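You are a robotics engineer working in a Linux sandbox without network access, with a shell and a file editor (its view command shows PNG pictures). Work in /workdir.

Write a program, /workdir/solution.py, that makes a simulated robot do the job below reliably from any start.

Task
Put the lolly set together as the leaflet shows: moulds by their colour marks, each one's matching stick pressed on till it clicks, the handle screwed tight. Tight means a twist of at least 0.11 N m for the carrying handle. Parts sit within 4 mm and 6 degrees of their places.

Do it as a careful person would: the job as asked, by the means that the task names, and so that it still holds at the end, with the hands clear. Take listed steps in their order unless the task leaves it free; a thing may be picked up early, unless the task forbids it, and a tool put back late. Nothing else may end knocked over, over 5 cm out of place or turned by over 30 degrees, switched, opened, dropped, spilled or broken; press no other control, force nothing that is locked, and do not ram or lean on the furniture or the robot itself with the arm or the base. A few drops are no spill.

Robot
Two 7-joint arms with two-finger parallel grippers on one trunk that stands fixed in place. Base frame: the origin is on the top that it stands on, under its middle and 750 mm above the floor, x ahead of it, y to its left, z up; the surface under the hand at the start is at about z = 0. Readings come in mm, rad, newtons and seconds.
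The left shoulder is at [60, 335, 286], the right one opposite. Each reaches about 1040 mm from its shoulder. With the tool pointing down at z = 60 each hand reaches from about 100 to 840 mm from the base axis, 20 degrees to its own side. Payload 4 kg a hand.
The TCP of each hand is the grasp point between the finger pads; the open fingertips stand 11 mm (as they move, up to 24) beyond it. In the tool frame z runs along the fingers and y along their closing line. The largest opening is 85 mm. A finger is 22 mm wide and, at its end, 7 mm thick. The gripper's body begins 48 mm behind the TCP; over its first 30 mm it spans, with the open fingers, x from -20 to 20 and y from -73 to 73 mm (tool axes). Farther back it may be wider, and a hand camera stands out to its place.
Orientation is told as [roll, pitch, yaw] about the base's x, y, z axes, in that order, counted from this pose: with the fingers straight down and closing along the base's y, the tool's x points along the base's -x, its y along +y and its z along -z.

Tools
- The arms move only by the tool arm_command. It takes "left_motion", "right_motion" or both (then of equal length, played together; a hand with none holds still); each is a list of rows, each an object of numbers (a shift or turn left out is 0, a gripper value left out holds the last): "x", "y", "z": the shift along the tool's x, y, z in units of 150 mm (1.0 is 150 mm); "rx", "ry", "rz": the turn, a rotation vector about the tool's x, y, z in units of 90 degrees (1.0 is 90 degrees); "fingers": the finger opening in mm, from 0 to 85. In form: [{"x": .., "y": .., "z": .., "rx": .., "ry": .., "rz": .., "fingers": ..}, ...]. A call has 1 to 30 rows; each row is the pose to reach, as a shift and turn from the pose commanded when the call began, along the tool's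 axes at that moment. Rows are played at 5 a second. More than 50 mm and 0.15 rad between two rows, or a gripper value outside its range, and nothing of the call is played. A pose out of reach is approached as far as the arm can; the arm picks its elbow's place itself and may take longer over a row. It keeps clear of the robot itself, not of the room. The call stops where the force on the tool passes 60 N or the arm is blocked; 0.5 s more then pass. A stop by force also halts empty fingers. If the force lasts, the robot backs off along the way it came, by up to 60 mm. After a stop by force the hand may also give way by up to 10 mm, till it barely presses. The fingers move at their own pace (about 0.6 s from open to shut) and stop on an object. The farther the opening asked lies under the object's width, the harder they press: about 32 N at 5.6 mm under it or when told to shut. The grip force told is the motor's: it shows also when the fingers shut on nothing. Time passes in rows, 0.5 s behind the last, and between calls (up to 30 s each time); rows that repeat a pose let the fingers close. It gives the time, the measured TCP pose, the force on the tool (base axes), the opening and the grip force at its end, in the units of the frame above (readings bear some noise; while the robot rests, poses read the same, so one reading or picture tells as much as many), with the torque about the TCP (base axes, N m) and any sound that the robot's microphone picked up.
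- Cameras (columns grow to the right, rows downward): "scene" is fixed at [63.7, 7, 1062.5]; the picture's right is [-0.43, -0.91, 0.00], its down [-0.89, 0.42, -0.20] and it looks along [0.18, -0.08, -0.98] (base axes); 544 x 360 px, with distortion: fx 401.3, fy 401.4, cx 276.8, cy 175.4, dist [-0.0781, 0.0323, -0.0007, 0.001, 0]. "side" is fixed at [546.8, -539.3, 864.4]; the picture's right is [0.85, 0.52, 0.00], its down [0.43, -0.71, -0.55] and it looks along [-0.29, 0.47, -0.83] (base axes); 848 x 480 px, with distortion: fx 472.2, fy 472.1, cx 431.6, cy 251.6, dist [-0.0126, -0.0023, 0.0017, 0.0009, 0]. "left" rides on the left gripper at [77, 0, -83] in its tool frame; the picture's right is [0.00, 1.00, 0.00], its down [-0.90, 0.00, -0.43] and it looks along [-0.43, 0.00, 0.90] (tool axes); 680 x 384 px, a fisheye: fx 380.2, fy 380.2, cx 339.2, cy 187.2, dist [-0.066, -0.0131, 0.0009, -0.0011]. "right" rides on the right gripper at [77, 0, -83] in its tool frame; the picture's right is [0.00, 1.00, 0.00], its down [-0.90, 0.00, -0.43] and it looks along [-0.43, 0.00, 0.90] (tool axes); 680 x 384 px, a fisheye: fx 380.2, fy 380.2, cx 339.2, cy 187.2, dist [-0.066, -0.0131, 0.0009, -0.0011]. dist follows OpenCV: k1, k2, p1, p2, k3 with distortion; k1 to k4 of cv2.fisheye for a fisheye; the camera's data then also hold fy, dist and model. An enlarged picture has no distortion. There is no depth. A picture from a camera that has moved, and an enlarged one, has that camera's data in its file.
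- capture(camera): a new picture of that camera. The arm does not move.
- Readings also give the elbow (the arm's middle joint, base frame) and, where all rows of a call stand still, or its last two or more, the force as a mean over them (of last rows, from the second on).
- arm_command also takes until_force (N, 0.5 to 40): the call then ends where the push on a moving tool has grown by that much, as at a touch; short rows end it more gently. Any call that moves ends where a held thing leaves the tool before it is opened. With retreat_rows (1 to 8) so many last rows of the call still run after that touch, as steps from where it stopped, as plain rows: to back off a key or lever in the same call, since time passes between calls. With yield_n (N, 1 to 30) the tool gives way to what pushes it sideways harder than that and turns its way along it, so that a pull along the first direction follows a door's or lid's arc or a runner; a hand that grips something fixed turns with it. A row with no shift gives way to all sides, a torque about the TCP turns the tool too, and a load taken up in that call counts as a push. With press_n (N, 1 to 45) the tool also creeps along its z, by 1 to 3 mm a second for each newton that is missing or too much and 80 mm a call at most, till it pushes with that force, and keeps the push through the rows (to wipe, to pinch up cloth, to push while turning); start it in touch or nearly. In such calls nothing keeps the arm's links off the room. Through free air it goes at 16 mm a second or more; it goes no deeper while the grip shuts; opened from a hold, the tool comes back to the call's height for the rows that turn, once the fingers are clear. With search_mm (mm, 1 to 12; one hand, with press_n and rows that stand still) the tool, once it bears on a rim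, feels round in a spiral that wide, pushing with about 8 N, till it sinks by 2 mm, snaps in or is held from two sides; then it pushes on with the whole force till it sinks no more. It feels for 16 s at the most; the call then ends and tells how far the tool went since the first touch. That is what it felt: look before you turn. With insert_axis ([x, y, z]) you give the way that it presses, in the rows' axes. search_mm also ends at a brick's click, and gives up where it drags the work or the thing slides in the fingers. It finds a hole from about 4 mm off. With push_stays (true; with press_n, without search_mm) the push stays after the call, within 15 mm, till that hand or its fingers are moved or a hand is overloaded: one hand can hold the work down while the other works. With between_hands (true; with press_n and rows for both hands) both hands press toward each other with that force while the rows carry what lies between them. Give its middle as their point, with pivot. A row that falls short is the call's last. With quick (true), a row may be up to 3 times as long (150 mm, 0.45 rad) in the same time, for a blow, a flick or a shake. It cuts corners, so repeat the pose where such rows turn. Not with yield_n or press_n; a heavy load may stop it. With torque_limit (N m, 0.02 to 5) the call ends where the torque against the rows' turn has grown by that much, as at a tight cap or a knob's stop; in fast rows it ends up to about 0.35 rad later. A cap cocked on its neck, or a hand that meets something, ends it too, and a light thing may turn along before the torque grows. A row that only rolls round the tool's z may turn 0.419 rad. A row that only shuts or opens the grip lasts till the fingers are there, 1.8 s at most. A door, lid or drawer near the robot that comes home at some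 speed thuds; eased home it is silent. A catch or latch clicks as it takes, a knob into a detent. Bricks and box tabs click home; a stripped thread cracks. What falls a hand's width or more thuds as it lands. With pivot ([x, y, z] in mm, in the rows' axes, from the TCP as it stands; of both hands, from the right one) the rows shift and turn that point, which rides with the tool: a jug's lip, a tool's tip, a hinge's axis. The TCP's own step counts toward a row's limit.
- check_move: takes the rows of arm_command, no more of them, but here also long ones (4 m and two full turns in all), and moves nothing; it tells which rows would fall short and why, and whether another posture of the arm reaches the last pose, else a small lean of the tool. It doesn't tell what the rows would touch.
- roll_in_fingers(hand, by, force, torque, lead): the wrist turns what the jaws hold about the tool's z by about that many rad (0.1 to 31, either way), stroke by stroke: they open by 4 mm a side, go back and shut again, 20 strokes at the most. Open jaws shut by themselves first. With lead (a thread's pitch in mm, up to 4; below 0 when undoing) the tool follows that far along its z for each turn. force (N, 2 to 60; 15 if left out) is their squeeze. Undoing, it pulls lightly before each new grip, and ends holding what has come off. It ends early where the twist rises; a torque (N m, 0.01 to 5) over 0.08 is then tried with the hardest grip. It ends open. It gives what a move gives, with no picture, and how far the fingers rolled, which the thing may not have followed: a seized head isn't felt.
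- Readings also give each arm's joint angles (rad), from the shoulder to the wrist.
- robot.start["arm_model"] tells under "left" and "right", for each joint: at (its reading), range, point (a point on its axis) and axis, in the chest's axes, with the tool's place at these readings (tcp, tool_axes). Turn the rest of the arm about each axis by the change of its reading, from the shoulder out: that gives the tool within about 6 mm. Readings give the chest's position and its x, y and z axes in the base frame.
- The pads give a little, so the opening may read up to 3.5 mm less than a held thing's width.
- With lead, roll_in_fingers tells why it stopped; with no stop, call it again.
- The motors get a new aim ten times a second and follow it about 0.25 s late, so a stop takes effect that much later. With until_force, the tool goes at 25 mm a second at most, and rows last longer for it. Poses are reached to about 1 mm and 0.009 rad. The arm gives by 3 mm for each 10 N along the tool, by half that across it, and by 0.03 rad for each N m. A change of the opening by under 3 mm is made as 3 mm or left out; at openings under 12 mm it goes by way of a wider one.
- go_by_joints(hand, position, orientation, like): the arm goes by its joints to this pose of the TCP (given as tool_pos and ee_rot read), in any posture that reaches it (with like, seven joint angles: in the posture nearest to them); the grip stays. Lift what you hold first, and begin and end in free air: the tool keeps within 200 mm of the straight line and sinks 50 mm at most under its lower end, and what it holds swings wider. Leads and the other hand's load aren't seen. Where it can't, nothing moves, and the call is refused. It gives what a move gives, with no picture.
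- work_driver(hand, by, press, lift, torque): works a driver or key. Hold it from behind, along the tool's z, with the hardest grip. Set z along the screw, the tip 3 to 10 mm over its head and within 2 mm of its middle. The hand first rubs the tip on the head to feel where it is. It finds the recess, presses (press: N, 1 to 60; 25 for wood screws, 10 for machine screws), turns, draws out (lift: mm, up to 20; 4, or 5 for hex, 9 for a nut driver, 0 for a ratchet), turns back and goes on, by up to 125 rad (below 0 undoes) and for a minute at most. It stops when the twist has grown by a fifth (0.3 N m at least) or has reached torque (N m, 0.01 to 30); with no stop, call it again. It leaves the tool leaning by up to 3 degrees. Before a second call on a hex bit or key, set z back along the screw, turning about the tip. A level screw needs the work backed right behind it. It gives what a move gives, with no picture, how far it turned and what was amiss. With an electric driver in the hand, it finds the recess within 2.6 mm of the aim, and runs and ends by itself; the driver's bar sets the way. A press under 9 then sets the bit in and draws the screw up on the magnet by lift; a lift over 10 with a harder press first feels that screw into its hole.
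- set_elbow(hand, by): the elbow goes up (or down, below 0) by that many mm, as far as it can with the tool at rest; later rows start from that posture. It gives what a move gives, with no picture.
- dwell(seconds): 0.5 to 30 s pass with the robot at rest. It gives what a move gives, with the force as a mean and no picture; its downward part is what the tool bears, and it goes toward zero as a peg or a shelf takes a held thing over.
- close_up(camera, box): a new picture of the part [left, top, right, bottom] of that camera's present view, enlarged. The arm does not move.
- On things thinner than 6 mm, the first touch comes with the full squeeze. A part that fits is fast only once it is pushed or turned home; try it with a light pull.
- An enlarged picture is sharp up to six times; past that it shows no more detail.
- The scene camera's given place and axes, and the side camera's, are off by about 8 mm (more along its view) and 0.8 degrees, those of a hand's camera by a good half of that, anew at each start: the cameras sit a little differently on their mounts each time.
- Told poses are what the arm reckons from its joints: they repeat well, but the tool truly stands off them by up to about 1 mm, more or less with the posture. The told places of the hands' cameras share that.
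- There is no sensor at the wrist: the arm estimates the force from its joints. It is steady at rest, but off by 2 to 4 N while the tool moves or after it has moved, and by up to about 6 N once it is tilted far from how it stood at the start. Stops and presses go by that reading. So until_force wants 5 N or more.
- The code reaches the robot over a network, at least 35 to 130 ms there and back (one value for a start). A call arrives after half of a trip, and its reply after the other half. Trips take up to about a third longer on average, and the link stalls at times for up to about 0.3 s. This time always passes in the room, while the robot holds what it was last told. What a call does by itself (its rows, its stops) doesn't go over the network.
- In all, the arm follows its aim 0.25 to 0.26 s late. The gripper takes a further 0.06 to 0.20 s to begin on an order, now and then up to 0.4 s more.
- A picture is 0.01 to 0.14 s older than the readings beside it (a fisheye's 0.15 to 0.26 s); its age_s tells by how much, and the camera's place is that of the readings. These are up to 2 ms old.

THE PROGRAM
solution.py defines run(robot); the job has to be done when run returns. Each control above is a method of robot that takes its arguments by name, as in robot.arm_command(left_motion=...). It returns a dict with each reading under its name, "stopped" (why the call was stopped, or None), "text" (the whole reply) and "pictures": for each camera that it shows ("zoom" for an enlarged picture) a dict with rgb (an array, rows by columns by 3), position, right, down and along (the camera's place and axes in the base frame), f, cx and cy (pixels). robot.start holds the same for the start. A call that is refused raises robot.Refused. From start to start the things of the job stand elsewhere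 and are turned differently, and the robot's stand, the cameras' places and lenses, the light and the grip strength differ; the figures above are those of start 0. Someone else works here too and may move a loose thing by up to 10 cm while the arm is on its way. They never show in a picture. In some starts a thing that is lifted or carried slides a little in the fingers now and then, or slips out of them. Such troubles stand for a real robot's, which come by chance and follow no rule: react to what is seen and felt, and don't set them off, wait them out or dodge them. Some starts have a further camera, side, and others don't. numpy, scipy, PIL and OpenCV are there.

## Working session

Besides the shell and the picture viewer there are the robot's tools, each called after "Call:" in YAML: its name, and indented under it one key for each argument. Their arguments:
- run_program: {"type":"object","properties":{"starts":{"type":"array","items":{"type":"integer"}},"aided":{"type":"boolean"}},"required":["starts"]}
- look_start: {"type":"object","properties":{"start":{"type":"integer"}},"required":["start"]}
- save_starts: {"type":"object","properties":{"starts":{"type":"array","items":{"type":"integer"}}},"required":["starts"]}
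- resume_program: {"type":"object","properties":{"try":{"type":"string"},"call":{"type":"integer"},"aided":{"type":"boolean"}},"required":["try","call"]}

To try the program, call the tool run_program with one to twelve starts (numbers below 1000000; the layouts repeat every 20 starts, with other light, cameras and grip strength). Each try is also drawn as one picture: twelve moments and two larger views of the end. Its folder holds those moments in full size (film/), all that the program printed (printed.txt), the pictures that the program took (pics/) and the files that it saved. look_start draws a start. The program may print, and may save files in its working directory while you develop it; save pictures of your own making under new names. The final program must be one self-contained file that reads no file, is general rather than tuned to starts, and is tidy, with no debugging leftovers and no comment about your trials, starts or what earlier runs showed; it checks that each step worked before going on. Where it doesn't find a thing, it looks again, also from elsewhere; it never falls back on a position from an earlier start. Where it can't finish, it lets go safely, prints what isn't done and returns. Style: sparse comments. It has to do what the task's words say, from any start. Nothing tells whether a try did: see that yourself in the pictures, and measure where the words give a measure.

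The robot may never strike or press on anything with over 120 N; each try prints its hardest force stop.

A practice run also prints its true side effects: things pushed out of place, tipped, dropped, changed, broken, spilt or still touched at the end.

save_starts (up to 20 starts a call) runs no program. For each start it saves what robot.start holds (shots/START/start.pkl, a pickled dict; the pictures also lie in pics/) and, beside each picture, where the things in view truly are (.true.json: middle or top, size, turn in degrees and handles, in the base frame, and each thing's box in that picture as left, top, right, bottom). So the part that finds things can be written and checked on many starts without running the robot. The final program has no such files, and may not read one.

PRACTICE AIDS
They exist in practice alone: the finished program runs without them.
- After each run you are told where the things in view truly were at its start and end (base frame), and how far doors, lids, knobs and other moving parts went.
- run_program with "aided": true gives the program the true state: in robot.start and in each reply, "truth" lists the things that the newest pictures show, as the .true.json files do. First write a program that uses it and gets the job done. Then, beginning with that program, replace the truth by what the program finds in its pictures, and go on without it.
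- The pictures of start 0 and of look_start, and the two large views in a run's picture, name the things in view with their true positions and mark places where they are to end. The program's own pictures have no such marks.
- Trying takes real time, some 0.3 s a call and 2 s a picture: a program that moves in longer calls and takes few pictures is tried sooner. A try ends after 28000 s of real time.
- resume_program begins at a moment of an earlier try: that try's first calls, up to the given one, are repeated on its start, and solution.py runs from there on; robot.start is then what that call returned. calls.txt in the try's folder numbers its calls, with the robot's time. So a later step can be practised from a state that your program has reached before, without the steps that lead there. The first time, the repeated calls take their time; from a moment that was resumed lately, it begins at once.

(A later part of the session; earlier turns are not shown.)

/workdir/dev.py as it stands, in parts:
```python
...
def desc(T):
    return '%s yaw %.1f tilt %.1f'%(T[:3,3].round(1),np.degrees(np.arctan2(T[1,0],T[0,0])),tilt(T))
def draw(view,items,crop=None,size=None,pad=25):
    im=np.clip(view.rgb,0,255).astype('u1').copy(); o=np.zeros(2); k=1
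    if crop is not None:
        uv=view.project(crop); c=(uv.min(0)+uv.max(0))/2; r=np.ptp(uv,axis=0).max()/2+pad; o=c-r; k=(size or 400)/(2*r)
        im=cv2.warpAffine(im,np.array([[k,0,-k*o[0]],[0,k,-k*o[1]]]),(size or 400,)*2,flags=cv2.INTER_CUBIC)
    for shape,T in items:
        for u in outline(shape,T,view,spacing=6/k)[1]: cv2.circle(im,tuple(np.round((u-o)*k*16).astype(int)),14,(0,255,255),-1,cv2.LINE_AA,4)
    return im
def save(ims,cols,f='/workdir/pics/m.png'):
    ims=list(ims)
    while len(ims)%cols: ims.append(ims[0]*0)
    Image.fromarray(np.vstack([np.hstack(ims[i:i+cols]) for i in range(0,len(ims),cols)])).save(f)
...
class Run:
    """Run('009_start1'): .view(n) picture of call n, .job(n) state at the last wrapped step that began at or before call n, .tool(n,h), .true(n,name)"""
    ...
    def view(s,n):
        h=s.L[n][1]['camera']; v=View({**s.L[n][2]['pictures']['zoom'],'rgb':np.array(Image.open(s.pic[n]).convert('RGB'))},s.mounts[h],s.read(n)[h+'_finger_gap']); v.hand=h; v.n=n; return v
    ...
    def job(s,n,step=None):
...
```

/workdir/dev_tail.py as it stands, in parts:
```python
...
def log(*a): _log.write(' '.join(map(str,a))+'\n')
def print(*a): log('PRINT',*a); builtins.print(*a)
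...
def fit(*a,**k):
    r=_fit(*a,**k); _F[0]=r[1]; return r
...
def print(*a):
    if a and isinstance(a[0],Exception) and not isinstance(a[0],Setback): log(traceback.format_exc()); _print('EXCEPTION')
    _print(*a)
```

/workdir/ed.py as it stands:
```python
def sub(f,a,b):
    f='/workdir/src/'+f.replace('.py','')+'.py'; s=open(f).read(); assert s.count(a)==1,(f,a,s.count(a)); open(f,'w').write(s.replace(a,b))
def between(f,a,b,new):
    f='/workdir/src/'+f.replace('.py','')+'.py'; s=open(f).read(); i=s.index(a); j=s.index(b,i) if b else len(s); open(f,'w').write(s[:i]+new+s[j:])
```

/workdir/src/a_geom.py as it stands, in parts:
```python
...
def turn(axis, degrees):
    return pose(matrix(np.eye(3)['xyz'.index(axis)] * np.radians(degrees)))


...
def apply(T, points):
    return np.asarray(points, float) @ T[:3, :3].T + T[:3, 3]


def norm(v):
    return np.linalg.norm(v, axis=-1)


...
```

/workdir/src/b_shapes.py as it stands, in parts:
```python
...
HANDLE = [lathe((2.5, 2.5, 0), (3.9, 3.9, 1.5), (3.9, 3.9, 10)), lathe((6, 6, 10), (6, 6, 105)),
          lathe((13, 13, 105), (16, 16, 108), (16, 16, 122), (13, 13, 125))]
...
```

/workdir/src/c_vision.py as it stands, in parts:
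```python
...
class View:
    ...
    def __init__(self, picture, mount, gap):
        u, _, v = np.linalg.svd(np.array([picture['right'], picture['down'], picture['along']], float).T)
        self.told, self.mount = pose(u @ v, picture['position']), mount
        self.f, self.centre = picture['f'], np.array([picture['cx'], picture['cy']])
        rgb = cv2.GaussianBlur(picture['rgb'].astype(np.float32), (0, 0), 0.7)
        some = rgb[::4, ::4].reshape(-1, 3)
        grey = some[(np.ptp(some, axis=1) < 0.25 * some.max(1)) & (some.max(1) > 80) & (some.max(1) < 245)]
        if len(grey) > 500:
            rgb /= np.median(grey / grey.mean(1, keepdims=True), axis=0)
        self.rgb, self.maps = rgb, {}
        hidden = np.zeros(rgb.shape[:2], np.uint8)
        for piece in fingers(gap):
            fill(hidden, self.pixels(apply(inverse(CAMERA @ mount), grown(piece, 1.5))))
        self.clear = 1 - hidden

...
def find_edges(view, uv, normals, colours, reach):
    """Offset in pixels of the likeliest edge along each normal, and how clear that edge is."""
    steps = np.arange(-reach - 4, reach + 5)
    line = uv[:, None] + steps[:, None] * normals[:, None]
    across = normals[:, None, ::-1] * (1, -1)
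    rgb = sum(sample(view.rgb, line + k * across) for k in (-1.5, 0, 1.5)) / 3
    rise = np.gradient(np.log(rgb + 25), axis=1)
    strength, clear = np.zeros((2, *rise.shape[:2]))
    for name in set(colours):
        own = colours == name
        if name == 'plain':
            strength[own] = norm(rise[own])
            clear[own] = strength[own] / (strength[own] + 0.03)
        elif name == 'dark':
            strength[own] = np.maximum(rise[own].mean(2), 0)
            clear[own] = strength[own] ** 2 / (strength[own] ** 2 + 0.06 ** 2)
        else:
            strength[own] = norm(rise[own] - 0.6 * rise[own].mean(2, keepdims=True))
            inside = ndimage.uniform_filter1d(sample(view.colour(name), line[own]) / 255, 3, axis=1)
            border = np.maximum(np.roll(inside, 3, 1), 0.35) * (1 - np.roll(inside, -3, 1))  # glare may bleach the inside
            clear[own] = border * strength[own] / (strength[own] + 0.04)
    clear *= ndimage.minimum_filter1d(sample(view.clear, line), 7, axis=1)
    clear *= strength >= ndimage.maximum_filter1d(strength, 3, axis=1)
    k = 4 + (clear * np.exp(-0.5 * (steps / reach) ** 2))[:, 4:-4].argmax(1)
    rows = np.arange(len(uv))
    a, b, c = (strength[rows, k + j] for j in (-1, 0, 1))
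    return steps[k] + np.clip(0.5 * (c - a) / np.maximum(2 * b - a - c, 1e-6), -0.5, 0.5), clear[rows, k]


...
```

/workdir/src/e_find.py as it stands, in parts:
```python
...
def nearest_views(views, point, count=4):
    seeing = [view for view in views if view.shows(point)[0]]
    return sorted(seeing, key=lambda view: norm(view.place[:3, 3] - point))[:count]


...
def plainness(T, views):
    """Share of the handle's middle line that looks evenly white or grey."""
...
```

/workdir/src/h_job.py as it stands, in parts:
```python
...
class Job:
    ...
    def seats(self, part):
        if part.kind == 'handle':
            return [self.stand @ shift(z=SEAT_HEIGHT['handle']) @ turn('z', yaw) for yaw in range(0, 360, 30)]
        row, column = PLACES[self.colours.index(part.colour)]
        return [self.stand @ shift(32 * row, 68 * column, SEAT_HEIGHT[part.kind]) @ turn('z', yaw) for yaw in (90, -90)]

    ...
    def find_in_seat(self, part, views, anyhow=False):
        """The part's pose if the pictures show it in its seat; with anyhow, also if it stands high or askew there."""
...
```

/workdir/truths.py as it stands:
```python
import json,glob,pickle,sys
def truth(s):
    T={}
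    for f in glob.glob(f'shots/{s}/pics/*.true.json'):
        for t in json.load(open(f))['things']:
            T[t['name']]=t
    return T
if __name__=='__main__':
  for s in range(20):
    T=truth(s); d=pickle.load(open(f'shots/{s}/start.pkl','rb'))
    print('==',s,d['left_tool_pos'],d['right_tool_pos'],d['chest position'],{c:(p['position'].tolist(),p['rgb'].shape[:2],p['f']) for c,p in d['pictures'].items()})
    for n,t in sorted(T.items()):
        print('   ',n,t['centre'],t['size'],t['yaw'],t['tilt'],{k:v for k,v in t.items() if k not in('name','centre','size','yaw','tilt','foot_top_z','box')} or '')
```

Call:
run_program:
  starts: [20,21,22,23,24,25,26,27,28,29]
  aided: true

```text
start 20: the program ran to its end; ended at 813 s after 402 calls; force stops 0; side effects: none; picture: runs/020_start20/film.png
truly, at the start (base frame, mm): lolly stand middle [295.0, -62.0, 35.0], turned -90.0 degrees; red lolly mould middle [316.0, -368.0, 53.0], turned -89.0 degrees; orange lolly mould middle [394.0, -423.0, 53.0], turned -33.0 degrees; yellow lolly mould middle [385.0, 278.0, 53.0], turned -163.0 degrees; green lolly mould middle [374.0, 150.0, 53.0], turned 96.0 degrees; blue lolly mould middle [299.0, -210.0, 37.0], turned 1.0 degrees; purple lolly mould middle [321.0, 255.0, 53.0], turned -89.0 degrees; red lolly stick middle [229.0, 181.0, 75.0], turned -89.0 degrees; orange lolly stick middle [228.0, 253.0, 75.0], turned -89.0 degrees; yellow lolly stick middle [223.0, -369.0, 75.0], turned -89.0 degrees; green lolly stick middle [224.0, -441.0, 75.0], turned -89.0 degrees; blue lolly stick middle [227.0, 325.0, 75.0], turned -89.0 degrees; purple lolly stick middle [222.0, -297.0, 75.0], turned -89.0 degrees; carrying handle middle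 [428.0, -192.0, 15.0], turned 91.0 degrees; lid middle [550.0, 240.0, 201.0], turned -78.0 degrees; almond drink carton middle [550.0, 240.0, 102.0], turned -78.0 degrees
truly, at the end (base frame, mm): lolly stand middle [295.0, -62.0, 35.0], turned -90.0 degrees; red lolly mould middle [327.0, 6.0, 51.0], turned 89.0 degrees; orange lolly mould middle [328.0, -62.0, 51.0], turned 90.0 degrees; yellow lolly mould middle [326.0, -130.0, 51.0], turned 90.0 degrees; green lolly mould middle [264.0, 5.0, 51.0], turned 89.0 degrees; blue lolly mould middle [263.0, -62.0, 51.0], turned 90.0 degrees; purple lolly mould middle [262.0, -130.0, 51.0], turned -90.0 degrees; red lolly stick middle [327.0, 6.0, 86.0], turned -91.0 degrees; orange lolly stick middle [328.0, -62.0, 86.0], turned -90.0 degrees; yellow lolly stick middle [326.0, -130.0, 86.0], turned 90.0 degrees; green lolly stick middle [264.0, 6.0, 86.0], turned 90.0 degrees; blue lolly stick middle [263.0, -62.0, 86.0], turned 89.0 degrees; purple lolly stick middle [262.0, -129.0, 86.0], turned -90.0 degrees; carrying handle middle [295.0, -62.0, 122.0], turned -169.0 degrees; lid middle [550.0, 240.0, 201.0], turned -78.0 degrees; lid middle [600.0, 380.0, 109.0], turned -82.0 degrees
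The lolly set is put together.

start 21: the program ran to its end; ended at 827 s after 426 calls; force stops 0; side effects: none; picture: runs/020_start21/film.png
truly, at the start (base frame, mm): lolly stand middle [243.0, -57.0, 35.0], turned -96.0 degrees; red lolly mould middle [263.0, -365.0, 53.0], turned -90.0 degrees; orange lolly mould middle [345.0, -561.0, 12.0], turned 172.0 degrees; yellow lolly mould middle [292.0, 391.0, 53.0], turned -132.0 degrees; green lolly mould middle [309.0, 111.0, 43.0], turned -104.0 degrees; blue lolly mould middle [293.0, -208.0, 38.0], turned 177.0 degrees; purple lolly mould middle [275.0, 279.0, 53.0], turned -87.0 degrees; red lolly stick middle [186.0, 202.0, 75.0], turned -87.0 degrees; orange lolly stick middle [182.0, 274.0, 75.0], turned -87.0 degrees; yellow lolly stick middle [170.0, -365.0, 75.0], turned -90.0 degrees; green lolly stick middle [170.0, -437.0, 75.0], turned -90.0 degrees; blue lolly stick middle [178.0, 346.0, 75.0], turned -87.0 degrees; purple lolly stick middle [170.0, -293.0, 75.0], turned -90.0 degrees; carrying handle middle [411.0, -292.0, 16.0], turned -60.0 degrees; lid middle [500.0, 240.0, 201.0], turned -78.0 degrees; almond drink carton middle [500.0, 240.0, 102.0], turned -78.0 degrees
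truly, at the end (base frame, mm): lolly stand middle [242.0, -56.0, 35.0], turned -96.0 degrees; red lolly mould middle [280.0, 9.0, 51.0], turned 84.0 degrees; orange lolly mould middle [274.0, -60.0, 51.0], turned 84.0 degrees; yellow lolly mould middle [267.0, -126.0, 51.0], turned 84.0 degrees; green lolly mould middle [217.0, 15.0, 51.0], turned -96.0 degrees; blue lolly mould middle [210.0, -53.0, 51.0], turned -96.0 degrees; purple lolly mould middle [203.0, -121.0, 51.0], turned -96.0 degrees; red lolly stick middle [280.0, 8.0, 86.0], turned -96.0 degrees; orange lolly stick middle [274.0, -61.0, 86.0], turned -96.0 degrees; yellow lolly stick middle [267.0, -126.0, 86.0], turned 84.0 degrees; green lolly stick middle [217.0, 16.0, 86.0], turned 84.0 degrees; blue lolly stick middle [210.0, -53.0, 86.0], turned -96.0 degrees; purple lolly stick middle [203.0, -121.0, 86.0], turned -96.0 degrees; carrying handle middle [242.0, -56.0, 122.0], turned -123.0 degrees; lid middle [500.0, 240.0, 201.0], turned -78.0 degrees; lid middle [550.0, 380.0, 109.0], turned -82.0 degrees
The lolly set is put together.

start 22: the program ran to its end; ended at 725 s after 390 calls; force stops 0; side effects: none; picture: runs/020_start22/film.png
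truly, at the start (base frame, mm): lolly stand middle [298.0, 107.0, 35.0], turned -91.0 degrees; red lolly mould middle [305.0, -223.0, 53.0], turned -90.0 degrees; orange lolly mould middle [365.0, -282.0, 53.0], turned 146.0 degrees; yellow lolly mould middle [399.0, 416.0, 53.0], turned -115.0 degrees; green lolly mould middle [283.0, 312.0, 53.0], turned -136.0 degrees; blue lolly mould middle [283.0, -57.0, 43.0], turned -53.0 degrees; purple lolly mould middle [314.0, 397.0, 53.0], turned -95.0 degrees; red lolly stick middle [215.0, 334.0, 75.0], turned -95.0 degrees; orange lolly stick middle [222.0, 406.0, 75.0], turned -95.0 degrees; yellow lolly stick middle [212.0, -223.0, 75.0], turned -90.0 degrees; green lolly stick middle [212.0, -295.0, 75.0], turned -90.0 degrees; blue lolly stick middle [228.0, 477.0, 75.0], turned -95.0 degrees; purple lolly stick middle [212.0, -151.0, 75.0], turned -90.0 degrees; carrying handle middle [418.0, -190.0, 16.0], turned 3.0 degrees; lid middle [550.0, 390.0, 201.0], turned -78.0 degrees; lid middle [600.0, 530.0, 109.0], turned -82.0 degrees
truly, at the end (base frame, mm): lolly stand middle [298.0, 107.0, 35.0], turned -91.0 degrees; red lolly mould middle [331.0, 174.0, 51.0], turned 89.0 degrees; orange lolly mould middle [330.0, 107.0, 51.0], turned -91.0 degrees; yellow lolly mould middle [329.0, 39.0, 51.0], turned 89.0 degrees; green lolly mould middle [266.0, 175.0, 51.0], turned 89.0 degrees; blue lolly mould middle [265.0, 108.0, 51.0], turned -91.0 degrees; purple lolly mould middle [264.0, 38.0, 51.0], turned 89.0 degrees; red lolly stick middle [331.0, 174.0, 86.0], turned 89.0 degrees; orange lolly stick middle [330.0, 106.0, 86.0], turned 89.0 degrees; yellow lolly stick middle [329.0, 39.0, 86.0],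 turned -91.0 degrees; green lolly stick middle [266.0, 175.0, 86.0], turned -91.0 degrees; blue lolly stick middle [265.0, 107.0, 86.0], turned 89.0 degrees; purple lolly stick middle [264.0, 39.0, 87.0], turned -91.0 degrees; carrying handle middle [298.0, 107.0, 122.0], turned 35.0 degrees; lid middle [550.0, 390.0, 201.0], turned -78.0 degrees; almond drink carton middle [550.0, 390.0, 102.0], turned -78.0 degrees
The lolly set is put together.

start 23: the program ran to its end; ended at 949 s after 499 calls; force stops 0; side effects: none; picture: runs/020_start23/film.png
truly, at the start (base frame, mm): lolly stand middle [288.0, 19.0, 35.0], turned -90.0 degrees; red lolly mould middle [313.0, -319.0, 53.0], turned -89.0 degrees; orange lolly mould middle [383.0, -358.0, 53.0], turned -46.0 degrees; yellow lolly mould middle [368.0, 410.0, 53.0], turned 21.0 degrees; green lolly mould middle [337.0, 210.0, 53.0], turned 75.0 degrees; blue lolly mould middle [400.0, -203.0, 53.0], turned -78.0 degrees; purple lolly mould middle [323.0, 333.0, 53.0], turned -81.0 degrees; red lolly stick middle [241.0, 248.0, 75.0], turned -81.0 degrees; orange lolly stick middle [231.0, 319.0, 75.0], turned -81.0 degrees; yellow lolly stick middle [220.0, -320.0, 75.0], turned -89.0 degrees; green lolly stick middle [221.0, -392.0, 75.0], turned -89.0 degrees; blue lolly stick middle [220.0, 390.0, 75.0], turned -81.0 degrees; purple lolly stick middle [219.0, -248.0, 75.0], turned -89.0 degrees; carrying handle middle [459.0, -253.0, 16.0], turned 31.0 degrees; lid middle [550.0, 290.0, 201.0], turned -78.0 degrees; almond drink carton middle [550.0, 290.0, 102.0], turned -78.0 degrees
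truly, at the end (base frame, mm): lolly stand middle [288.0, 19.0, 35.0], turned -90.0 degrees; red lolly mould middle [320.0, 87.0, 51.0], turned 90.0 degrees; orange lolly mould middle [320.0, 19.0, 51.0], turned 90.0 degrees; yellow lolly mould middle [319.0, -49.0, 51.0], turned -90.0 degrees; green lolly mould middle [256.0, 88.0, 51.0], turned 90.0 degrees; blue lolly mould middle [256.0, 20.0, 51.0], turned -90.0 degrees; purple lolly mould middle [255.0, -49.0, 51.0], turned -90.0 degrees; red lolly stick middle [320.0, 86.0, 86.0], turned 89.0 degrees; orange lolly stick middle [320.0, 18.0, 86.0], turned -91.0 degrees; yellow lolly stick middle [319.0, -49.0, 86.0], turned 90.0 degrees; green lolly stick middle [256.0, 88.0, 86.0], turned 90.0 degrees; blue lolly stick middle [256.0, 20.0, 87.0], turned 90.0 degrees; purple lolly stick middle [255.0, -49.0, 86.0], turned -90.0 degrees; carrying handle middle [288.0, 19.0, 122.0], turned 34.0 degrees; lid middle [550.0, 290.0, 201.0], turned -78.0 degrees; almond drink carton middle [550.0, 290.0, 102.0], turned -78.0 degrees
a part slipped out of the fingers
The lolly set is put together.

start 24: the program ran to its end; ended at 972 s after 504 calls; force stops 0; side effects: none; picture: runs/020_start24/film.png
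truly, at the start (base frame, mm): lolly stand middle [287.0, -58.0, 35.0], turned -89.0 degrees; red lolly mould middle [307.0, -376.0, 53.0], turned -87.0 degrees; orange lolly mould middle [331.0, -443.0, 53.0], turned -96.0 degrees; yellow lolly mould middle [380.0, 410.0, 43.0], turned -11.0 degrees; green lolly mould middle [332.0, 151.0, 53.0], turned 45.0 degrees; blue lolly mould middle [343.0, -314.0, 53.0], turned 122.0 degrees; purple lolly mould middle [322.0, 250.0, 53.0], turned -92.0 degrees; red lolly stick middle [226.0, 182.0, 75.0], turned -92.0 degrees; orange lolly stick middle [229.0, 254.0, 75.0], turned -92.0 degrees; yellow lolly stick middle [214.0, -381.0, 75.0], turned -87.0 degrees; green lolly stick middle [218.0, -453.0, 75.0], turned -87.0 degrees; blue lolly stick middle [231.0, 326.0, 75.0], turned -92.0 degrees; purple lolly stick middle [210.0, -309.0, 75.0], turned -87.0 degrees; carrying handle middle [415.0, -157.0, 11.0], turned 61.0 degrees; lid middle [550.0, 240.0, 201.0], turned -78.0 degrees; almond drink carton middle [550.0, 240.0, 102.0], turned -78.0 degrees
truly, at the end (base frame, mm): lolly stand middle [287.0, -58.0, 35.0], turned -89.0 degrees; red lolly mould middle [318.0, 11.0, 51.0], turned 91.0 degrees; orange lolly mould middle [319.0, -57.0, 51.0], turned 91.0 degrees; yellow lolly mould middle [321.0, -125.0, 51.0], turned -89.0 degrees; green lolly mould middle [254.0, 10.0, 51.0], turned 91.0 degrees; blue lolly mould middle [255.0, -58.0, 51.0], turned -89.0 degrees; purple lolly mould middle [257.0, -126.0, 51.0], turned -89.0 degrees; red lolly stick middle [318.0, 11.0, 86.0], turned -89.0 degrees; orange lolly stick middle [319.0, -58.0, 86.0], turned -89.0 degrees; yellow lolly stick middle [321.0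, -124.0, 86.0], turned 92.0 degrees; green lolly stick middle [254.0, 11.0, 86.0], turned 92.0 degrees; blue lolly stick middle [255.0, -59.0, 86.0], turned -89.0 degrees; purple lolly stick middle [257.0, -126.0, 86.0], turned -88.0 degrees; carrying handle middle [287.0, -58.0, 122.0], turned -54.0 degrees; lid middle [550.0, 240.0, 201.0], turned -78.0 degrees; lid middle [600.0, 380.0, 109.0], turned -82.0 degrees
a part slipped out of the fingers
The lolly set is put together.

start 25: the program ran to its end; ended at 772 s after 401 calls; force stops 0; side effects: none; picture: runs/020_start25/film.png
truly, at the start (base frame, mm): lolly stand middle [299.0, -9.0, 35.0], turned -97.0 degrees; red lolly mould middle [315.0, -324.0, 53.0], turned -87.0 degrees; orange lolly mould middle [345.0, -427.0, 53.0], turned 74.0 degrees; yellow lolly mould middle [294.0, 425.0, 53.0], turned -94.0 degrees; green lolly mould middle [335.0, 160.0, 43.0], turned -36.0 degrees; blue lolly mould middle [392.0, -299.0, 53.0], turned 41.0 degrees; purple lolly mould middle [313.0, 315.0, 53.0], turned -90.0 degrees; red lolly stick middle [220.0, 243.0, 75.0], turned -90.0 degrees; orange lolly stick middle [220.0, 315.0, 75.0], turned -90.0 degrees; yellow lolly stick middle [222.0, -329.0, 75.0], turned -87.0 degrees; green lolly stick middle [225.0, -401.0, 75.0], turned -87.0 degrees; blue lolly stick middle [220.0, 387.0, 75.0], turned -90.0 degrees; purple lolly stick middle [218.0, -257.0, 75.0], turned -87.0 degrees; carrying handle middle [425.0, -141.0, 15.0], turned 93.0 degrees; lid middle [550.0, 290.0, 201.0], turned -78.0 degrees; almond drink carton middle [550.0, 290.0, 102.0], turned -78.0 degrees
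truly, at the end (base frame, mm): lolly stand middle [300.0, -9.0, 35.0], turned -96.0 degrees; red lolly mould middle [339.0, 55.0, 51.0], turned -96.0 degrees; orange lolly mould middle [332.0, -13.0, 51.0], turned 84.0 degrees; yellow lolly mould middle [324.0, -80.0, 51.0], turned 84.0 degrees; green lolly mould middle [275.0, 63.0, 51.0], turned -97.0 degrees; blue lolly mould middle [268.0, -6.0, 51.0], turned 84.0 degrees; purple lolly mould middle [260.0, -72.0, 51.0], turned 83.0 degrees; red lolly stick middle [339.0, 55.0, 86.0], turned 83.0 degrees; orange lolly stick middle [332.0, -13.0, 86.0], turned 83.0 degrees; yellow lolly stick middle [324.0, -79.0, 86.0], turned 83.0 degrees; green lolly stick middle [275.0, 63.0, 86.0], turned 83.0 degrees; blue lolly stick middle [268.0, -6.0, 86.0], turned 83.0 degrees; purple lolly stick middle [260.0, -72.0, 86.0], turned -96.0 degrees; carrying handle middle [300.0, -9.0, 122.0], turned 0.0 degrees; lid middle [550.0, 290.0, 201.0], turned -78.0 degrees; almond drink carton middle [550.0, 290.0, 102.0], turned -78.0 degrees
The lolly set is put together.

start 26: the program ran to its end; ended at 812 s after 430 calls; force stops 0; side effects: none; picture: runs/020_start26/film.png
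truly, at the start (base frame, mm): lolly stand middle [286.0, -116.0, 35.0], turned -76.0 degrees; red lolly mould middle [316.0, -428.0, 53.0], turned -90.0 degrees; orange lolly mould middle [284.0, -613.0, 14.0], turned 173.0 degrees; yellow lolly mould middle [319.0, 340.0, 53.0], turned -136.0 degrees; green lolly mould middle [273.0, 72.0, 43.0], turned -62.0 degrees; blue lolly mould middle [340.0, -364.0, 53.0], turned 102.0 degrees; purple lolly mould middle [325.0, 223.0, 53.0], turned -91.0 degrees; red lolly stick middle [230.0, 153.0, 75.0], turned -91.0 degrees; orange lolly stick middle [232.0, 225.0, 75.0], turned -91.0 degrees; yellow lolly stick middle [223.0, -427.0, 75.0], turned -90.0 degrees; green lolly stick middle [222.0, -499.0, 75.0], turned -90.0 degrees; blue lolly stick middle [233.0, 297.0, 75.0], turned -91.0 degrees; purple lolly stick middle [223.0, -355.0, 75.0], turned -90.0 degrees; carrying handle middle [538.0, -402.0, 11.0], turned -65.0 degrees; lid middle [550.0, 190.0, 201.0], turned -78.0 degrees; almond drink carton middle [550.0, 190.0, 102.0], turned -78.0 degrees
truly, at the end (base frame, mm): lolly stand middle [286.0, -116.0, 35.0], turned -76.0 degrees; red lolly mould middle [301.0, -42.0, 51.0], turned 104.0 degrees; orange lolly mould middle [318.0, -109.0, 51.0], turned -76.0 degrees; yellow lolly mould middle [333.0, -175.0, 51.0], turned 104.0 degrees; green lolly mould middle [239.0, -58.0, 51.0], turned -77.0 degrees; blue lolly mould middle [255.0, -123.0, 51.0], turned -76.0 degrees; purple lolly mould middle [272.0, -189.0, 51.0], turned -77.0 degrees; red lolly stick middle [301.0, -43.0, 86.0], turned -76.0 degrees; orange lolly stick middle [318.0, -110.0, 86.0], turned -76.0 degrees; yellow lolly stick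 middle [333.0, -176.0, 86.0], turned -76.0 degrees; green lolly stick middle [239.0, -57.0, 86.0], turned 104.0 degrees; blue lolly stick middle [255.0, -123.0, 86.0], turned -76.0 degrees; purple lolly stick middle [272.0, -189.0, 86.0], turned 104.0 degrees; carrying handle middle [286.0, -116.0, 122.0], turned 18.0 degrees; lid middle [550.0, 190.0, 201.0], turned -78.0 degrees; lid middle [600.0, 330.0, 109.0], turned -82.0 degrees
The lolly set is put together.

start 27: the program ran to its end; ended at 824 s after 437 calls; force stops 0; side effects: none; picture: runs/020_start27/film.png
truly, at the start (base frame, mm): lolly stand middle [295.0, 0.0, 35.0], turned -90.0 degrees; red lolly mould middle [316.0, -327.0, 53.0], turned -91.0 degrees; orange lolly mould middle [377.0, -347.0, 53.0], turned 75.0 degrees; yellow lolly mould middle [340.0, 400.0, 53.0], turned -128.0 degrees; green lolly mould middle [282.0, 144.0, 43.0], turned -3.0 degrees; blue lolly mould middle [287.0, -154.0, 43.0], turned 90.0 degrees; purple lolly mould middle [306.0, 314.0, 53.0], turned -84.0 degrees; red lolly stick middle [221.0, 232.0, 75.0], turned -84.0 degrees; orange lolly stick middle [214.0, 304.0, 75.0], turned -84.0 degrees; yellow lolly stick middle [223.0, -326.0, 75.0], turned -91.0 degrees; green lolly stick middle [222.0, -398.0, 75.0], turned -91.0 degrees; blue lolly stick middle [206.0, 376.0, 75.0], turned -84.0 degrees; purple lolly stick middle [224.0, -254.0, 75.0], turned -91.0 degrees; carrying handle middle [400.0, -199.0, 16.0], turned 144.0 degrees; lid middle [550.0, 290.0, 201.0], turned -78.0 degrees; almond drink carton middle [550.0, 290.0, 102.0], turned -78.0 degrees
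truly, at the end (base frame, mm): lolly stand middle [295.0, 0.0, 35.0], turned -90.0 degrees; red lolly mould middle [327.0, 68.0, 51.0], turned 90.0 degrees; orange lolly mould middle [327.0, -1.0, 51.0], turned -90.0 degrees; yellow lolly mould middle [326.0, -68.0, 51.0], turned 90.0 degrees; green lolly mould middle [263.0, 68.0, 51.0], turned -90.0 degrees; blue lolly mould middle [263.0, -1.0, 51.0], turned 89.0 degrees; purple lolly mould middle [262.0, -69.0, 51.0], turned -89.0 degrees; red lolly stick middle [327.0, 68.0, 86.0], turned -90.0 degrees; orange lolly stick middle [327.0, -2.0, 86.0], turned -90.0 degrees; yellow lolly stick middle [326.0, -67.0, 86.0], turned 91.0 degrees; green lolly stick middle [263.0, 68.0, 86.0], turned 90.0 degrees; blue lolly stick middle [263.0, 0.0, 86.0], turned 89.0 degrees; purple lolly stick middle [262.0, -69.0, 86.0], turned -90.0 degrees; carrying handle middle [295.0, 0.0, 122.0], turned -27.0 degrees; lid middle [550.0, 290.0, 201.0], turned -78.0 degrees; almond drink carton middle [550.0, 290.0, 102.0], turned -78.0 degrees
The lolly set is put together.

start 28: the program ran to its end; ended at 1179 s after 612 calls; force stops 0; side effects: none; picture: runs/020_start28/film.png
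truly, at the start (base frame, mm): lolly stand middle [297.0, -105.0, 35.0], turned -62.0 degrees; red lolly mould middle [309.0, -415.0, 53.0], turned -93.0 degrees; orange lolly mould middle [392.0, -618.0, 13.0], turned -175.0 degrees; yellow lolly mould middle [242.0, 389.0, 11.0], turned 0.0 degrees; green lolly mould middle [363.0, 174.0, 53.0], turned 57.0 degrees; blue lolly mould middle [332.0, -270.0, 43.0], turned 142.0 degrees; purple lolly mould middle [308.0, 211.0, 53.0], turned -90.0 degrees; red lolly stick middle [215.0, 139.0, 75.0], turned -90.0 degrees; orange lolly stick middle [215.0, 211.0, 75.0], turned -90.0 degrees; yellow lolly stick middle [216.0, -411.0, 75.0], turned -93.0 degrees; green lolly stick middle [213.0, -483.0, 75.0], turned -93.0 degrees; blue lolly stick middle [215.0, 283.0, 75.0], turned -90.0 degrees; purple lolly stick middle [220.0, -339.0, 75.0], turned -93.0 degrees; carrying handle middle [431.0, -361.0, 21.0], turned -92.0 degrees; lid middle [550.0, 190.0, 201.0], turned -78.0 degrees; almond drink carton middle [550.0, 190.0, 102.0], turned -78.0 degrees
truly, at the end (base frame, mm): lolly stand middle [297.0, -105.0, 35.0], turned -62.0 degrees; red lolly mould middle [293.0, -30.0, 51.0], turned -62.0 degrees; orange lolly mould middle [326.0, -90.0, 51.0], turned 117.0 degrees; yellow lolly mould middle [357.0, -150.0, 51.0], turned -62.0 degrees; green lolly mould middle [236.0, -60.0, 51.0], turned -62.0 degrees; blue lolly mould middle [268.0, -120.0, 51.0], turned -62.0 degrees; purple lolly mould middle [299.0, -180.0, 51.0], turned -62.0 degrees; red lolly stick middle [293.0, -31.0, 86.0], turned -63.0 degrees; orange lolly stick middle [326.0, -90.0, 86.0], turned -62.0 degrees; yellow lolly stick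 middle [357.0, -150.0, 86.0], turned 119.0 degrees; green lolly stick middle [236.0, -61.0, 86.0], turned -62.0 degrees; blue lolly stick middle [268.0, -119.0, 86.0], turned -63.0 degrees; purple lolly stick middle [299.0, -180.0, 86.0], turned 118.0 degrees; carrying handle middle [297.0, -105.0, 122.0], turned 62.0 degrees; lid middle [550.0, 190.0, 201.0], turned -78.0 degrees; lid middle [600.0, 330.0, 109.0], turned -82.0 degrees
truly, parts that move: spray bottle trigger turns from 0 (shut) to 20 (open) degrees: -0 at the start, -0 to -0 on the way, -0 at the end
a part slipped out of the fingers
the fingers did not get hold of the handle
The lolly set is put together.

start 29: the program ran to its end; ended at 791 s after 399 calls; force stops 0; side effects: none; picture: runs/020_start29/film.png
truly, at the start (base frame, mm): lolly stand middle [280.0, -12.0, 35.0], turned -76.0 degrees; red lolly mould middle [308.0, -333.0, 53.0], turned -93.0 degrees; orange lolly mould middle [357.0, -425.0, 53.0], turned -104.0 degrees; yellow lolly mould middle [276.0, 427.0, 53.0], turned -44.0 degrees; green lolly mould middle [369.0, 168.0, 43.0], turned -80.0 degrees; blue lolly mould middle [282.0, -228.0, 53.0], turned 97.0 degrees; purple lolly mould middle [308.0, 314.0, 53.0], turned -87.0 degrees; red lolly stick middle [218.0, 237.0, 75.0], turned -87.0 degrees; orange lolly stick middle [215.0, 309.0, 75.0], turned -87.0 degrees; yellow lolly stick middle [215.0, -329.0, 75.0], turned -93.0 degrees; green lolly stick middle [211.0, -401.0, 75.0], turned -93.0 degrees; blue lolly stick middle [211.0, 381.0, 75.0], turned -87.0 degrees; purple lolly stick middle [218.0, -257.0, 75.0], turned -93.0 degrees; carrying handle middle [415.0, -262.0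, 21.0], turned 108.0 degrees; lid middle [550.0, 290.0, 201.0], turned -78.0 degrees; lolly leaflet middle [584.0, -17.0, 133.0], turned -89.0 degrees
truly, at the end (base frame, mm): lolly stand middle [280.0, -12.0, 35.0], turned -76.0 degrees; red lolly mould middle [295.0, 61.0, 51.0], turned 104.0 degrees; orange lolly mould middle [311.0, -4.0, 51.0], turned -76.0 degrees; yellow lolly mould middle [328.0, -71.0, 51.0], turned -76.0 degrees; green lolly mould middle [232.0, 47.0, 51.0], turned -76.0 degrees; blue lolly mould middle [250.0, -19.0, 51.0], turned 104.0 degrees; purple lolly mould middle [266.0, -86.0, 51.0], turned -76.0 degrees; red lolly stick middle [295.0, 61.0, 86.0], turned -77.0 degrees; orange lolly stick middle [311.0, -4.0, 86.0], turned -75.0 degrees; yellow lolly stick middle [328.0, -71.0, 86.0], turned 104.0 degrees; green lolly stick middle [232.0, 47.0, 86.0], turned 104.0 degrees; blue lolly stick middle [250.0, -19.0, 86.0], turned 104.0 degrees; purple lolly stick middle [266.0, -86.0, 86.0], turned -76.0 degrees; carrying handle middle [280.0, -12.0, 122.0], turned -130.0 degrees; lid middle [550.0, 290.0, 201.0], turned -78.0 degrees; almond drink carton middle [550.0, 290.0, 102.0], turned -78.0 degrees
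The lolly set is put together.
```

```bash
cd /workdir; for s in 20 21 22 23 24 25 26 27 28 29; do f=runs/020_start$s/log.txt; echo "$s snaps $(grep -c snap $f) presses $(grep -c 'press=' $f) None $(grep -c 'find_in_seat  None' $f) unw $(grep -c like= $f) $(grep -o 'fingers rolled: [0-9.]*' $f | cut -d' ' -f3 | tr '\n' ' ') $(tail -1 $f | cut -c1-8)"; done; ./lg 020_start28 'PRINT a part slipped' 120 | grep -v 'g85\|g84\|find_in_seat' | cut -c1-150 | head -42; ls runs/020_start20
```

```text
20 snaps 6 presses 0 None 0 unw 1 14.137 4.259  cpu 78.0
21 snaps 6 presses 0 None 0 unw 0 17.977 0.75  cpu 88.7
22 snaps 6 presses 0 None 0 unw 2 17.977 0.559  cpu 69.8
23 snaps 6 presses 1 None 1 unw 1 17.977 0.559  cpu 116.
24 snaps 6 presses 0 None 1 unw 0 16.406 1.99  cpu 81.3
25 snaps 6 presses 0 None 0 unw 0 17.279 1.239  cpu 70.7
26 snaps 6 presses 0 None 0 unw 2 17.453 1.257  cpu 79.3
27 snaps 6 presses 0 None 0 unw 1 17.977 0.75  cpu 73.5
28 snaps 6 presses 1 None 2 unw 3 16.406 2.077  cpu 150.
29 snaps 6 presses 0 None 0 unw 0 17.977 0.541  cpu 68.4
PRINT a part slipped out of the fingers
#451 t801 right=2 [409.9, -289.7, 183.9] F[0, 1, 1] g7.9/0 
#452 t802 right=3 [409.8, -289.5, 209.7] F[1, 1, 0] g7.9/0 
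 track_stand True q0.93 [ 295.8 -103.5 0. ] yaw 28.1 tilt 0 TRUE [297, -105, 35] yaw -62 tilt 0 
 track_stand True q0.76 [ 296.2 -103.6 0. ] yaw 28.1 tilt 0 TRUE [297, -105, 35] yaw -62 tilt 0 
 inspect q0.60 [ 296.2 -103.6 0. ] yaw 28.1 tilt 0 TRUE [297, -105, 35] yaw -62 tilt 0 
== handle
 grip 0.2 right w32+26 lean12 z114 final1
#472 t831 right=14 [265.3, -69.7, 284.6] F[0, 2, 1] g58.3/0 
#473 t835 right=14 [280.4, -83.1, 258.6] F[0, 2, 1] g58.3/0 
#474 t836 right=2 until=10 [279.2, -82.4, 248.8] F[0, 2, 0] g58.3/0 
 look_at 2.5 q0.78 [288.9 -93.6 125.7] yaw -53.1 tilt 12.1 TRUE [429, -190, 11] yaw 142 tilt 84 
#476 t837 right=2 [280.8, -82.3, 233.6] F[1, 2, 1] g58.3/0 
#477 t840 right=11 until=7 [280.5, -82.6, 190.2] F[0, 2, 1] g58.3/0 
#478 t842 right=2 [280.5, -82.6, 190.4] F[1, 1, 0] g0/19 
PRINT the fingers did not get hold of the handle
#479 t843 right=2 [280.5, -82.6, 190.3] F[1, 1, 0] g7.9/0 
#480 t844 right=3 [280.5, -82.9, 210.1] F[0, 2, 1] g7.9/0 
 track_stand True q0.86 [ 296. -103.5 0. ] yaw 28.1 tilt 0 TRUE [297, -105, 35] yaw -62 tilt 0 
 search handle q0.49 [ 428.9 -188.6 11.3] yaw 52.1 tilt 84.3 cpu3
 track_stand True q0.76 [ 296.2 -103.5 0. ] yaw 28.2 tilt 0 TRUE [297, -105, 35] yaw -62 tilt 0 
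 inspect q0.64 [ 296.2 -103.5 0. ] yaw 28.2 tilt 0 TRUE [297, -105, 35] yaw -62 tilt 0 
== handle
 grip 13.5 left w12+7 lean16 z45 final0
 dragplan 6.6 right [ 15. -26. 0.] [ 392.3 -225.3 59.8] yaw 1.8 tilt 160 cpu6
#501 t885 right=22 [392.2, -240.4, 215.5] F[1, 1, 1] g7.6/0 
#502 t890 right=9 until=10 [391, -239.7, 117.8] F[1, 2, 0] g7.6/0 
 look_at 1.2 q1.00 [ 429.5 -188.6 12.1] yaw 52.1 tilt 84.4 TRUE [429, -190, 11] yaw 142 tilt 84 
#504 t892 right=4 until=8 [392.6, -225, 85.4] F[1, 0, 0] g7.6/0 
#505 t895 right=14 until=6 [392.6, -225.5, 59] F[2, 0, 2] g7.6/0 STOP 11: touch 
#506 t897 right=9 press=6 inser=[0.24158606634713667, 0.2475896431891324, 0.9382619789442579] [408.2, -251.2, 54.9] F[2, 2, 1] g7.6/0 
#507 t899 right=6 [407.8, -251.8, 114.4] F[2, 1, 0] g7.6/0 
 track_stand True q0.84 [ 295.8 -103.3 0. ] yaw 28.1 tilt 0 TRUE [297, -105, 35] yaw -62 tilt 0 
 search handle q0.52 [ 438.9 -200.6 11.6] yaw 45.5 tilt 84.5 cpu4
 drag q0.52 [ 438.9 -200.6 11.6] yaw 45.5 tilt 84.5 TRUE [439, -203, 11] yaw 126 tilt 84 cpu5
 grip 9.5 right w12+7 lean25 z87 final0
#518 t920 right=17 [433.3, -173.7, 260.1] F[1, 2, 1] g19.2/0 
#519 t924 right=17 [417.4, -222.9, 210.5] F[1, 1, 1] g19.2/0 
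#520 t929 right=11 until=10 [418, -221.6, 93.3] F[0, 2, 1] g19.2/0 
 look_at 3.4 q0.99 [ 439.1 -202.8 12.7] yaw 45.3 tilt 83.9 TRUE [439, -203, 11] yaw 126 tilt 84 
#522 t930 right=2 [417.4, -224.8, 76] F[1, 2, 1] g19.2/0 
#523 t933 right=11 until=7 [418.9, -223.6, 34.6] F[0, 2, 1] g19.2/0 
calls.txt
film
film.png
log.txt
pics
printed.txt
rec.pkl
solution.py
state.pkl
```

```bash
cd /workdir && cat > t20.py <<'E'
from dev import *
R=Run('020_start28'); ns=[k for k in R.pic if 452<k<464][:3]; print(ns)
j=R.job(ns[-1]); p=j.by['handle']; views=[R.view(k) for k in ns]; T=j.find_in_seat(p,views,True); print(desc(T),fit(p.top,'plain',T,views,2,(1,)*6)[1],plainness(T,views))
v=R.view(475); j=R.job(476); T2=j.by['handle'].pose
save([draw(x,[(p.top,T)],apply(T,p.points),380) for x in views]+[draw(v,[(p.top,T2)],apply(T2,p.points),380)],4)
for s in range(20,30):
    R=Run('020_start%d'%s); ns=list(R.pic)[-4:]; j=R.job(ns[-1]); p=j.by['handle']; out=[]
    for views in ([R.view(ns[0])],[R.view(k) for k in ns[1:]]):
        T=j.find_in_seat(p,views); out+=[fit(p.top,'plain',T,views,2,(1,)*6)[1],plainness(T,views)]
    print(s,np.array(out))
E
python t20.py
```

```text
[455, 458, 461]
[ 298.3 -103.3   62.7] yaw 29.4 tilt 12.3 0.6436781609195402 0.8616071428571428
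20 [0.96 0.94 0.97 0.96]
21 [1.   0.94 0.96 0.97]
22 [0.99 0.97 0.92 0.96]
23 [0.96 0.97 0.97 0.99]
24 [0.99 1.   0.93 0.97]
25 [0.95 1.   0.94 0.96]
26 [0.99 0.97 0.94 1.  ]
27 [1.   0.97 0.95 0.94]
28 [0.99 0.94 0.93 0.98]
29 [0.99 0.97 0.98 1.  ]
```

View /workdir/pics/m.png

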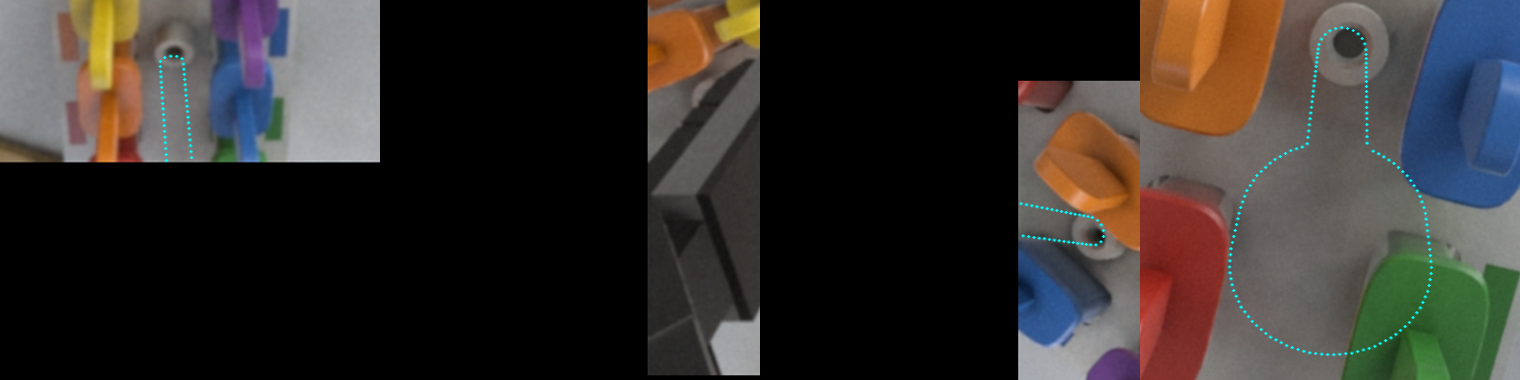

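```bash
cd /workdir && cat > e3.py <<'E'
from ed import *
sub('c_vision','''        self.rgb, self.maps = rgb, {}
''','''        self.rgb, self.maps = rgb, {}
        self.grain = np.percentile(norm(np.gradient(np.log(rgb[::8] + 25), axis=1)), 35)
''')
sub('c_vision','''            strength[own] = norm(rise[own])
''','''            strength[own] = np.maximum(norm(rise[own]) - GK * view.grain, 0)
''')
E
python e3.py; cat t15.py; cat > t21.py <<'E'
import dev
from dev import *
C=[]
for run in ['020_start%d'%s for s in range(20,30)]+['019_start%d'%s for s in (10,12,17,19)]:
    R=Run(run); ns=list(R.pic)[-3:]; j=R.job(ns[-1]); p=j.by['handle']; seat=j.seats(p)[0]
    pos=[R.view(k) for k in ns]
    n0=[e[0] for e in R.S if e[1]=='install' and e[2]=='handle'][0]; neg=[R.view(k) for k in [k for k in R.pic if k<=n0][-3:]]
    la=[e for e in R.S if e[1]=='look_at' and e[2]=='handle'][0]; T=la[8][-1]['pose']; sweep=[R.view(k) for k in list(R.pic)[:18]]
    C.append((run,pos,neg,seat,T,nearest_views(sweep,apply(T,(0,0,70)),5),[R.view(la[0]+1)]))
def sc(T,views,shape=HANDLE):
    T=fit(shape,'plain',T,views,4,(5,)*6)[0]; T,s=fit(shape,'plain',T,views,2,(5,)*6); return s*plainness(T,views)
print('grain',np.array([1000*c[1][0].grain for c in C]).round(1))
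for dev.GK in (0,1,1.5,2):
    print(dev.GK)
    print(' seat+ ',np.array([sc(c[3],c[1],HANDLE[1:]) for c in C]))
    print(' sweep+',np.array([sc(c[4],c[5]) for c in C]))
    print(' close+',np.array([sc(c[4],c[6]) for c in C]))
    print(' seat- ',np.array([max(sc(c[3]@turn(a,d),[v],HANDLE[1:]) for v in c[2] for a in 'xy' for d in (-12,0,12)) for c in C]))
E
python t21.py
```

```text
from dev import *
import dev
# find_handle on circle views after the fall, and on first sweeps
def go(R,ns,n):
    j=R.job(n); p=j.by['handle']; vs=[R.view(k) for k in ns]; t=time.time(); T=find_handle(vs,j.furniture()[-2:],j.pieces(p))
    q=None
    if T is not None:
        m=apply(T,(0,0,70)); near=unhidden(nearest_views(vs,m,5),j.pieces(p),m); q=np.round([fit(HANDLE,'plain',T,near,reach=2)[1],plainness(T,near)],2)
    print(R.d[14:],ns[0],q,None if T is None else desc(T@shift(z=62.5)),next((R.true(k,'handle')[0][1:] for k in ns if R.true(k,'handle')),None),'%.0fs'%(time.time()-t))
R=Run('013_start15'); go(R,[434,437,440],440); ns=[n for n in R.pic if n>453][:10]; go(R,ns,453)
for s in (5,8,13,15): R=Run(f'013_start{s}'); go(R,list(R.pic)[:10],60)
R=Run('013_start15'); go(R,list(R.pic)[18:21],60)
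grain [4.9 6.4 3.6 3.4 7.6 7.2 4.6 3.6 6.1 3.3 4.3 3.  7.3 5.6]
0
 seat+  [0.93 0.92 0.88 0.97 0.91 0.89 0.93 0.88 0.91 0.99 0.92 0.93 0.9  0.95]
 sweep+ [0.97 0.77 0.94 0.96 0.95 0.91 0.95 0.92 0.96 0.97 0.34 0.87 0.93 0.97]
 close+ [0.88 0.94 0.97 0.87 0.82 0.9  0.94 0.99 0.88 0.93 0.84 0.87 0.94 0.99]
 seat-  [0.61 0.55 0.51 0.52 0.68 0.51 0.56 0.44 0.71 0.54 0.5  0.51 0.62 0.57]
1
 seat+  [0.93 0.92 0.88 0.97 0.9  0.89 0.93 0.88 0.91 0.99 0.91 0.93 0.88 0.94]
 sweep+ [0.97 0.76 0.94 0.96 0.95 0.9  0.95 0.92 0.96 0.97 0.29 0.87 0.94 0.97]
 close+ [0.88 0.94 0.97 0.87 0.82 0.9  0.94 0.99 0.87 0.93 0.84 0.87 0.94 0.99]
 seat-  [0.49 0.53 0.43 0.45 0.49 0.49 0.49 0.52 0.5  0.47 0.45 0.42 0.52 0.55]
1.5
 seat+  [0.93 0.92 0.88 0.97 0.89 0.88 0.93 0.88 0.91 0.98 0.9  0.93 0.87 0.94]
 sweep+ [0.97 0.76 0.94 0.96 0.96 0.9  0.95 0.92 0.95 0.97 0.3  0.87 0.94 0.97]
 close+ [0.88 0.94 0.97 0.87 0.81 0.9  0.94 0.99 0.86 0.93 0.84 0.87 0.94 0.99]
 seat-  [0.48 0.48 0.42 0.39 0.45 0.43 0.42 0.45 0.51 0.42 0.42 0.4  0.47 0.51]
2
 seat+  [0.93 0.92 0.88 0.97 0.89 0.87 0.93 0.88 0.91 0.98 0.9  0.92 0.86 0.93]
 sweep+ [0.97 0.75 0.94 0.96 0.96 0.9  0.95 0.92 0.95 0.97 0.27 0.88 0.94 0.97]
 close+ [0.87 0.94 0.97 0.87 0.81 0.9  0.94 0.99 0.85 0.93 0.83 0.87 0.94 0.99]
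 seat-  [0.44 0.46 0.37 0.43 0.37 0.4  0.4  0.4  0.43 0.4  0.44 0.39 0.45 0.5 ]
```

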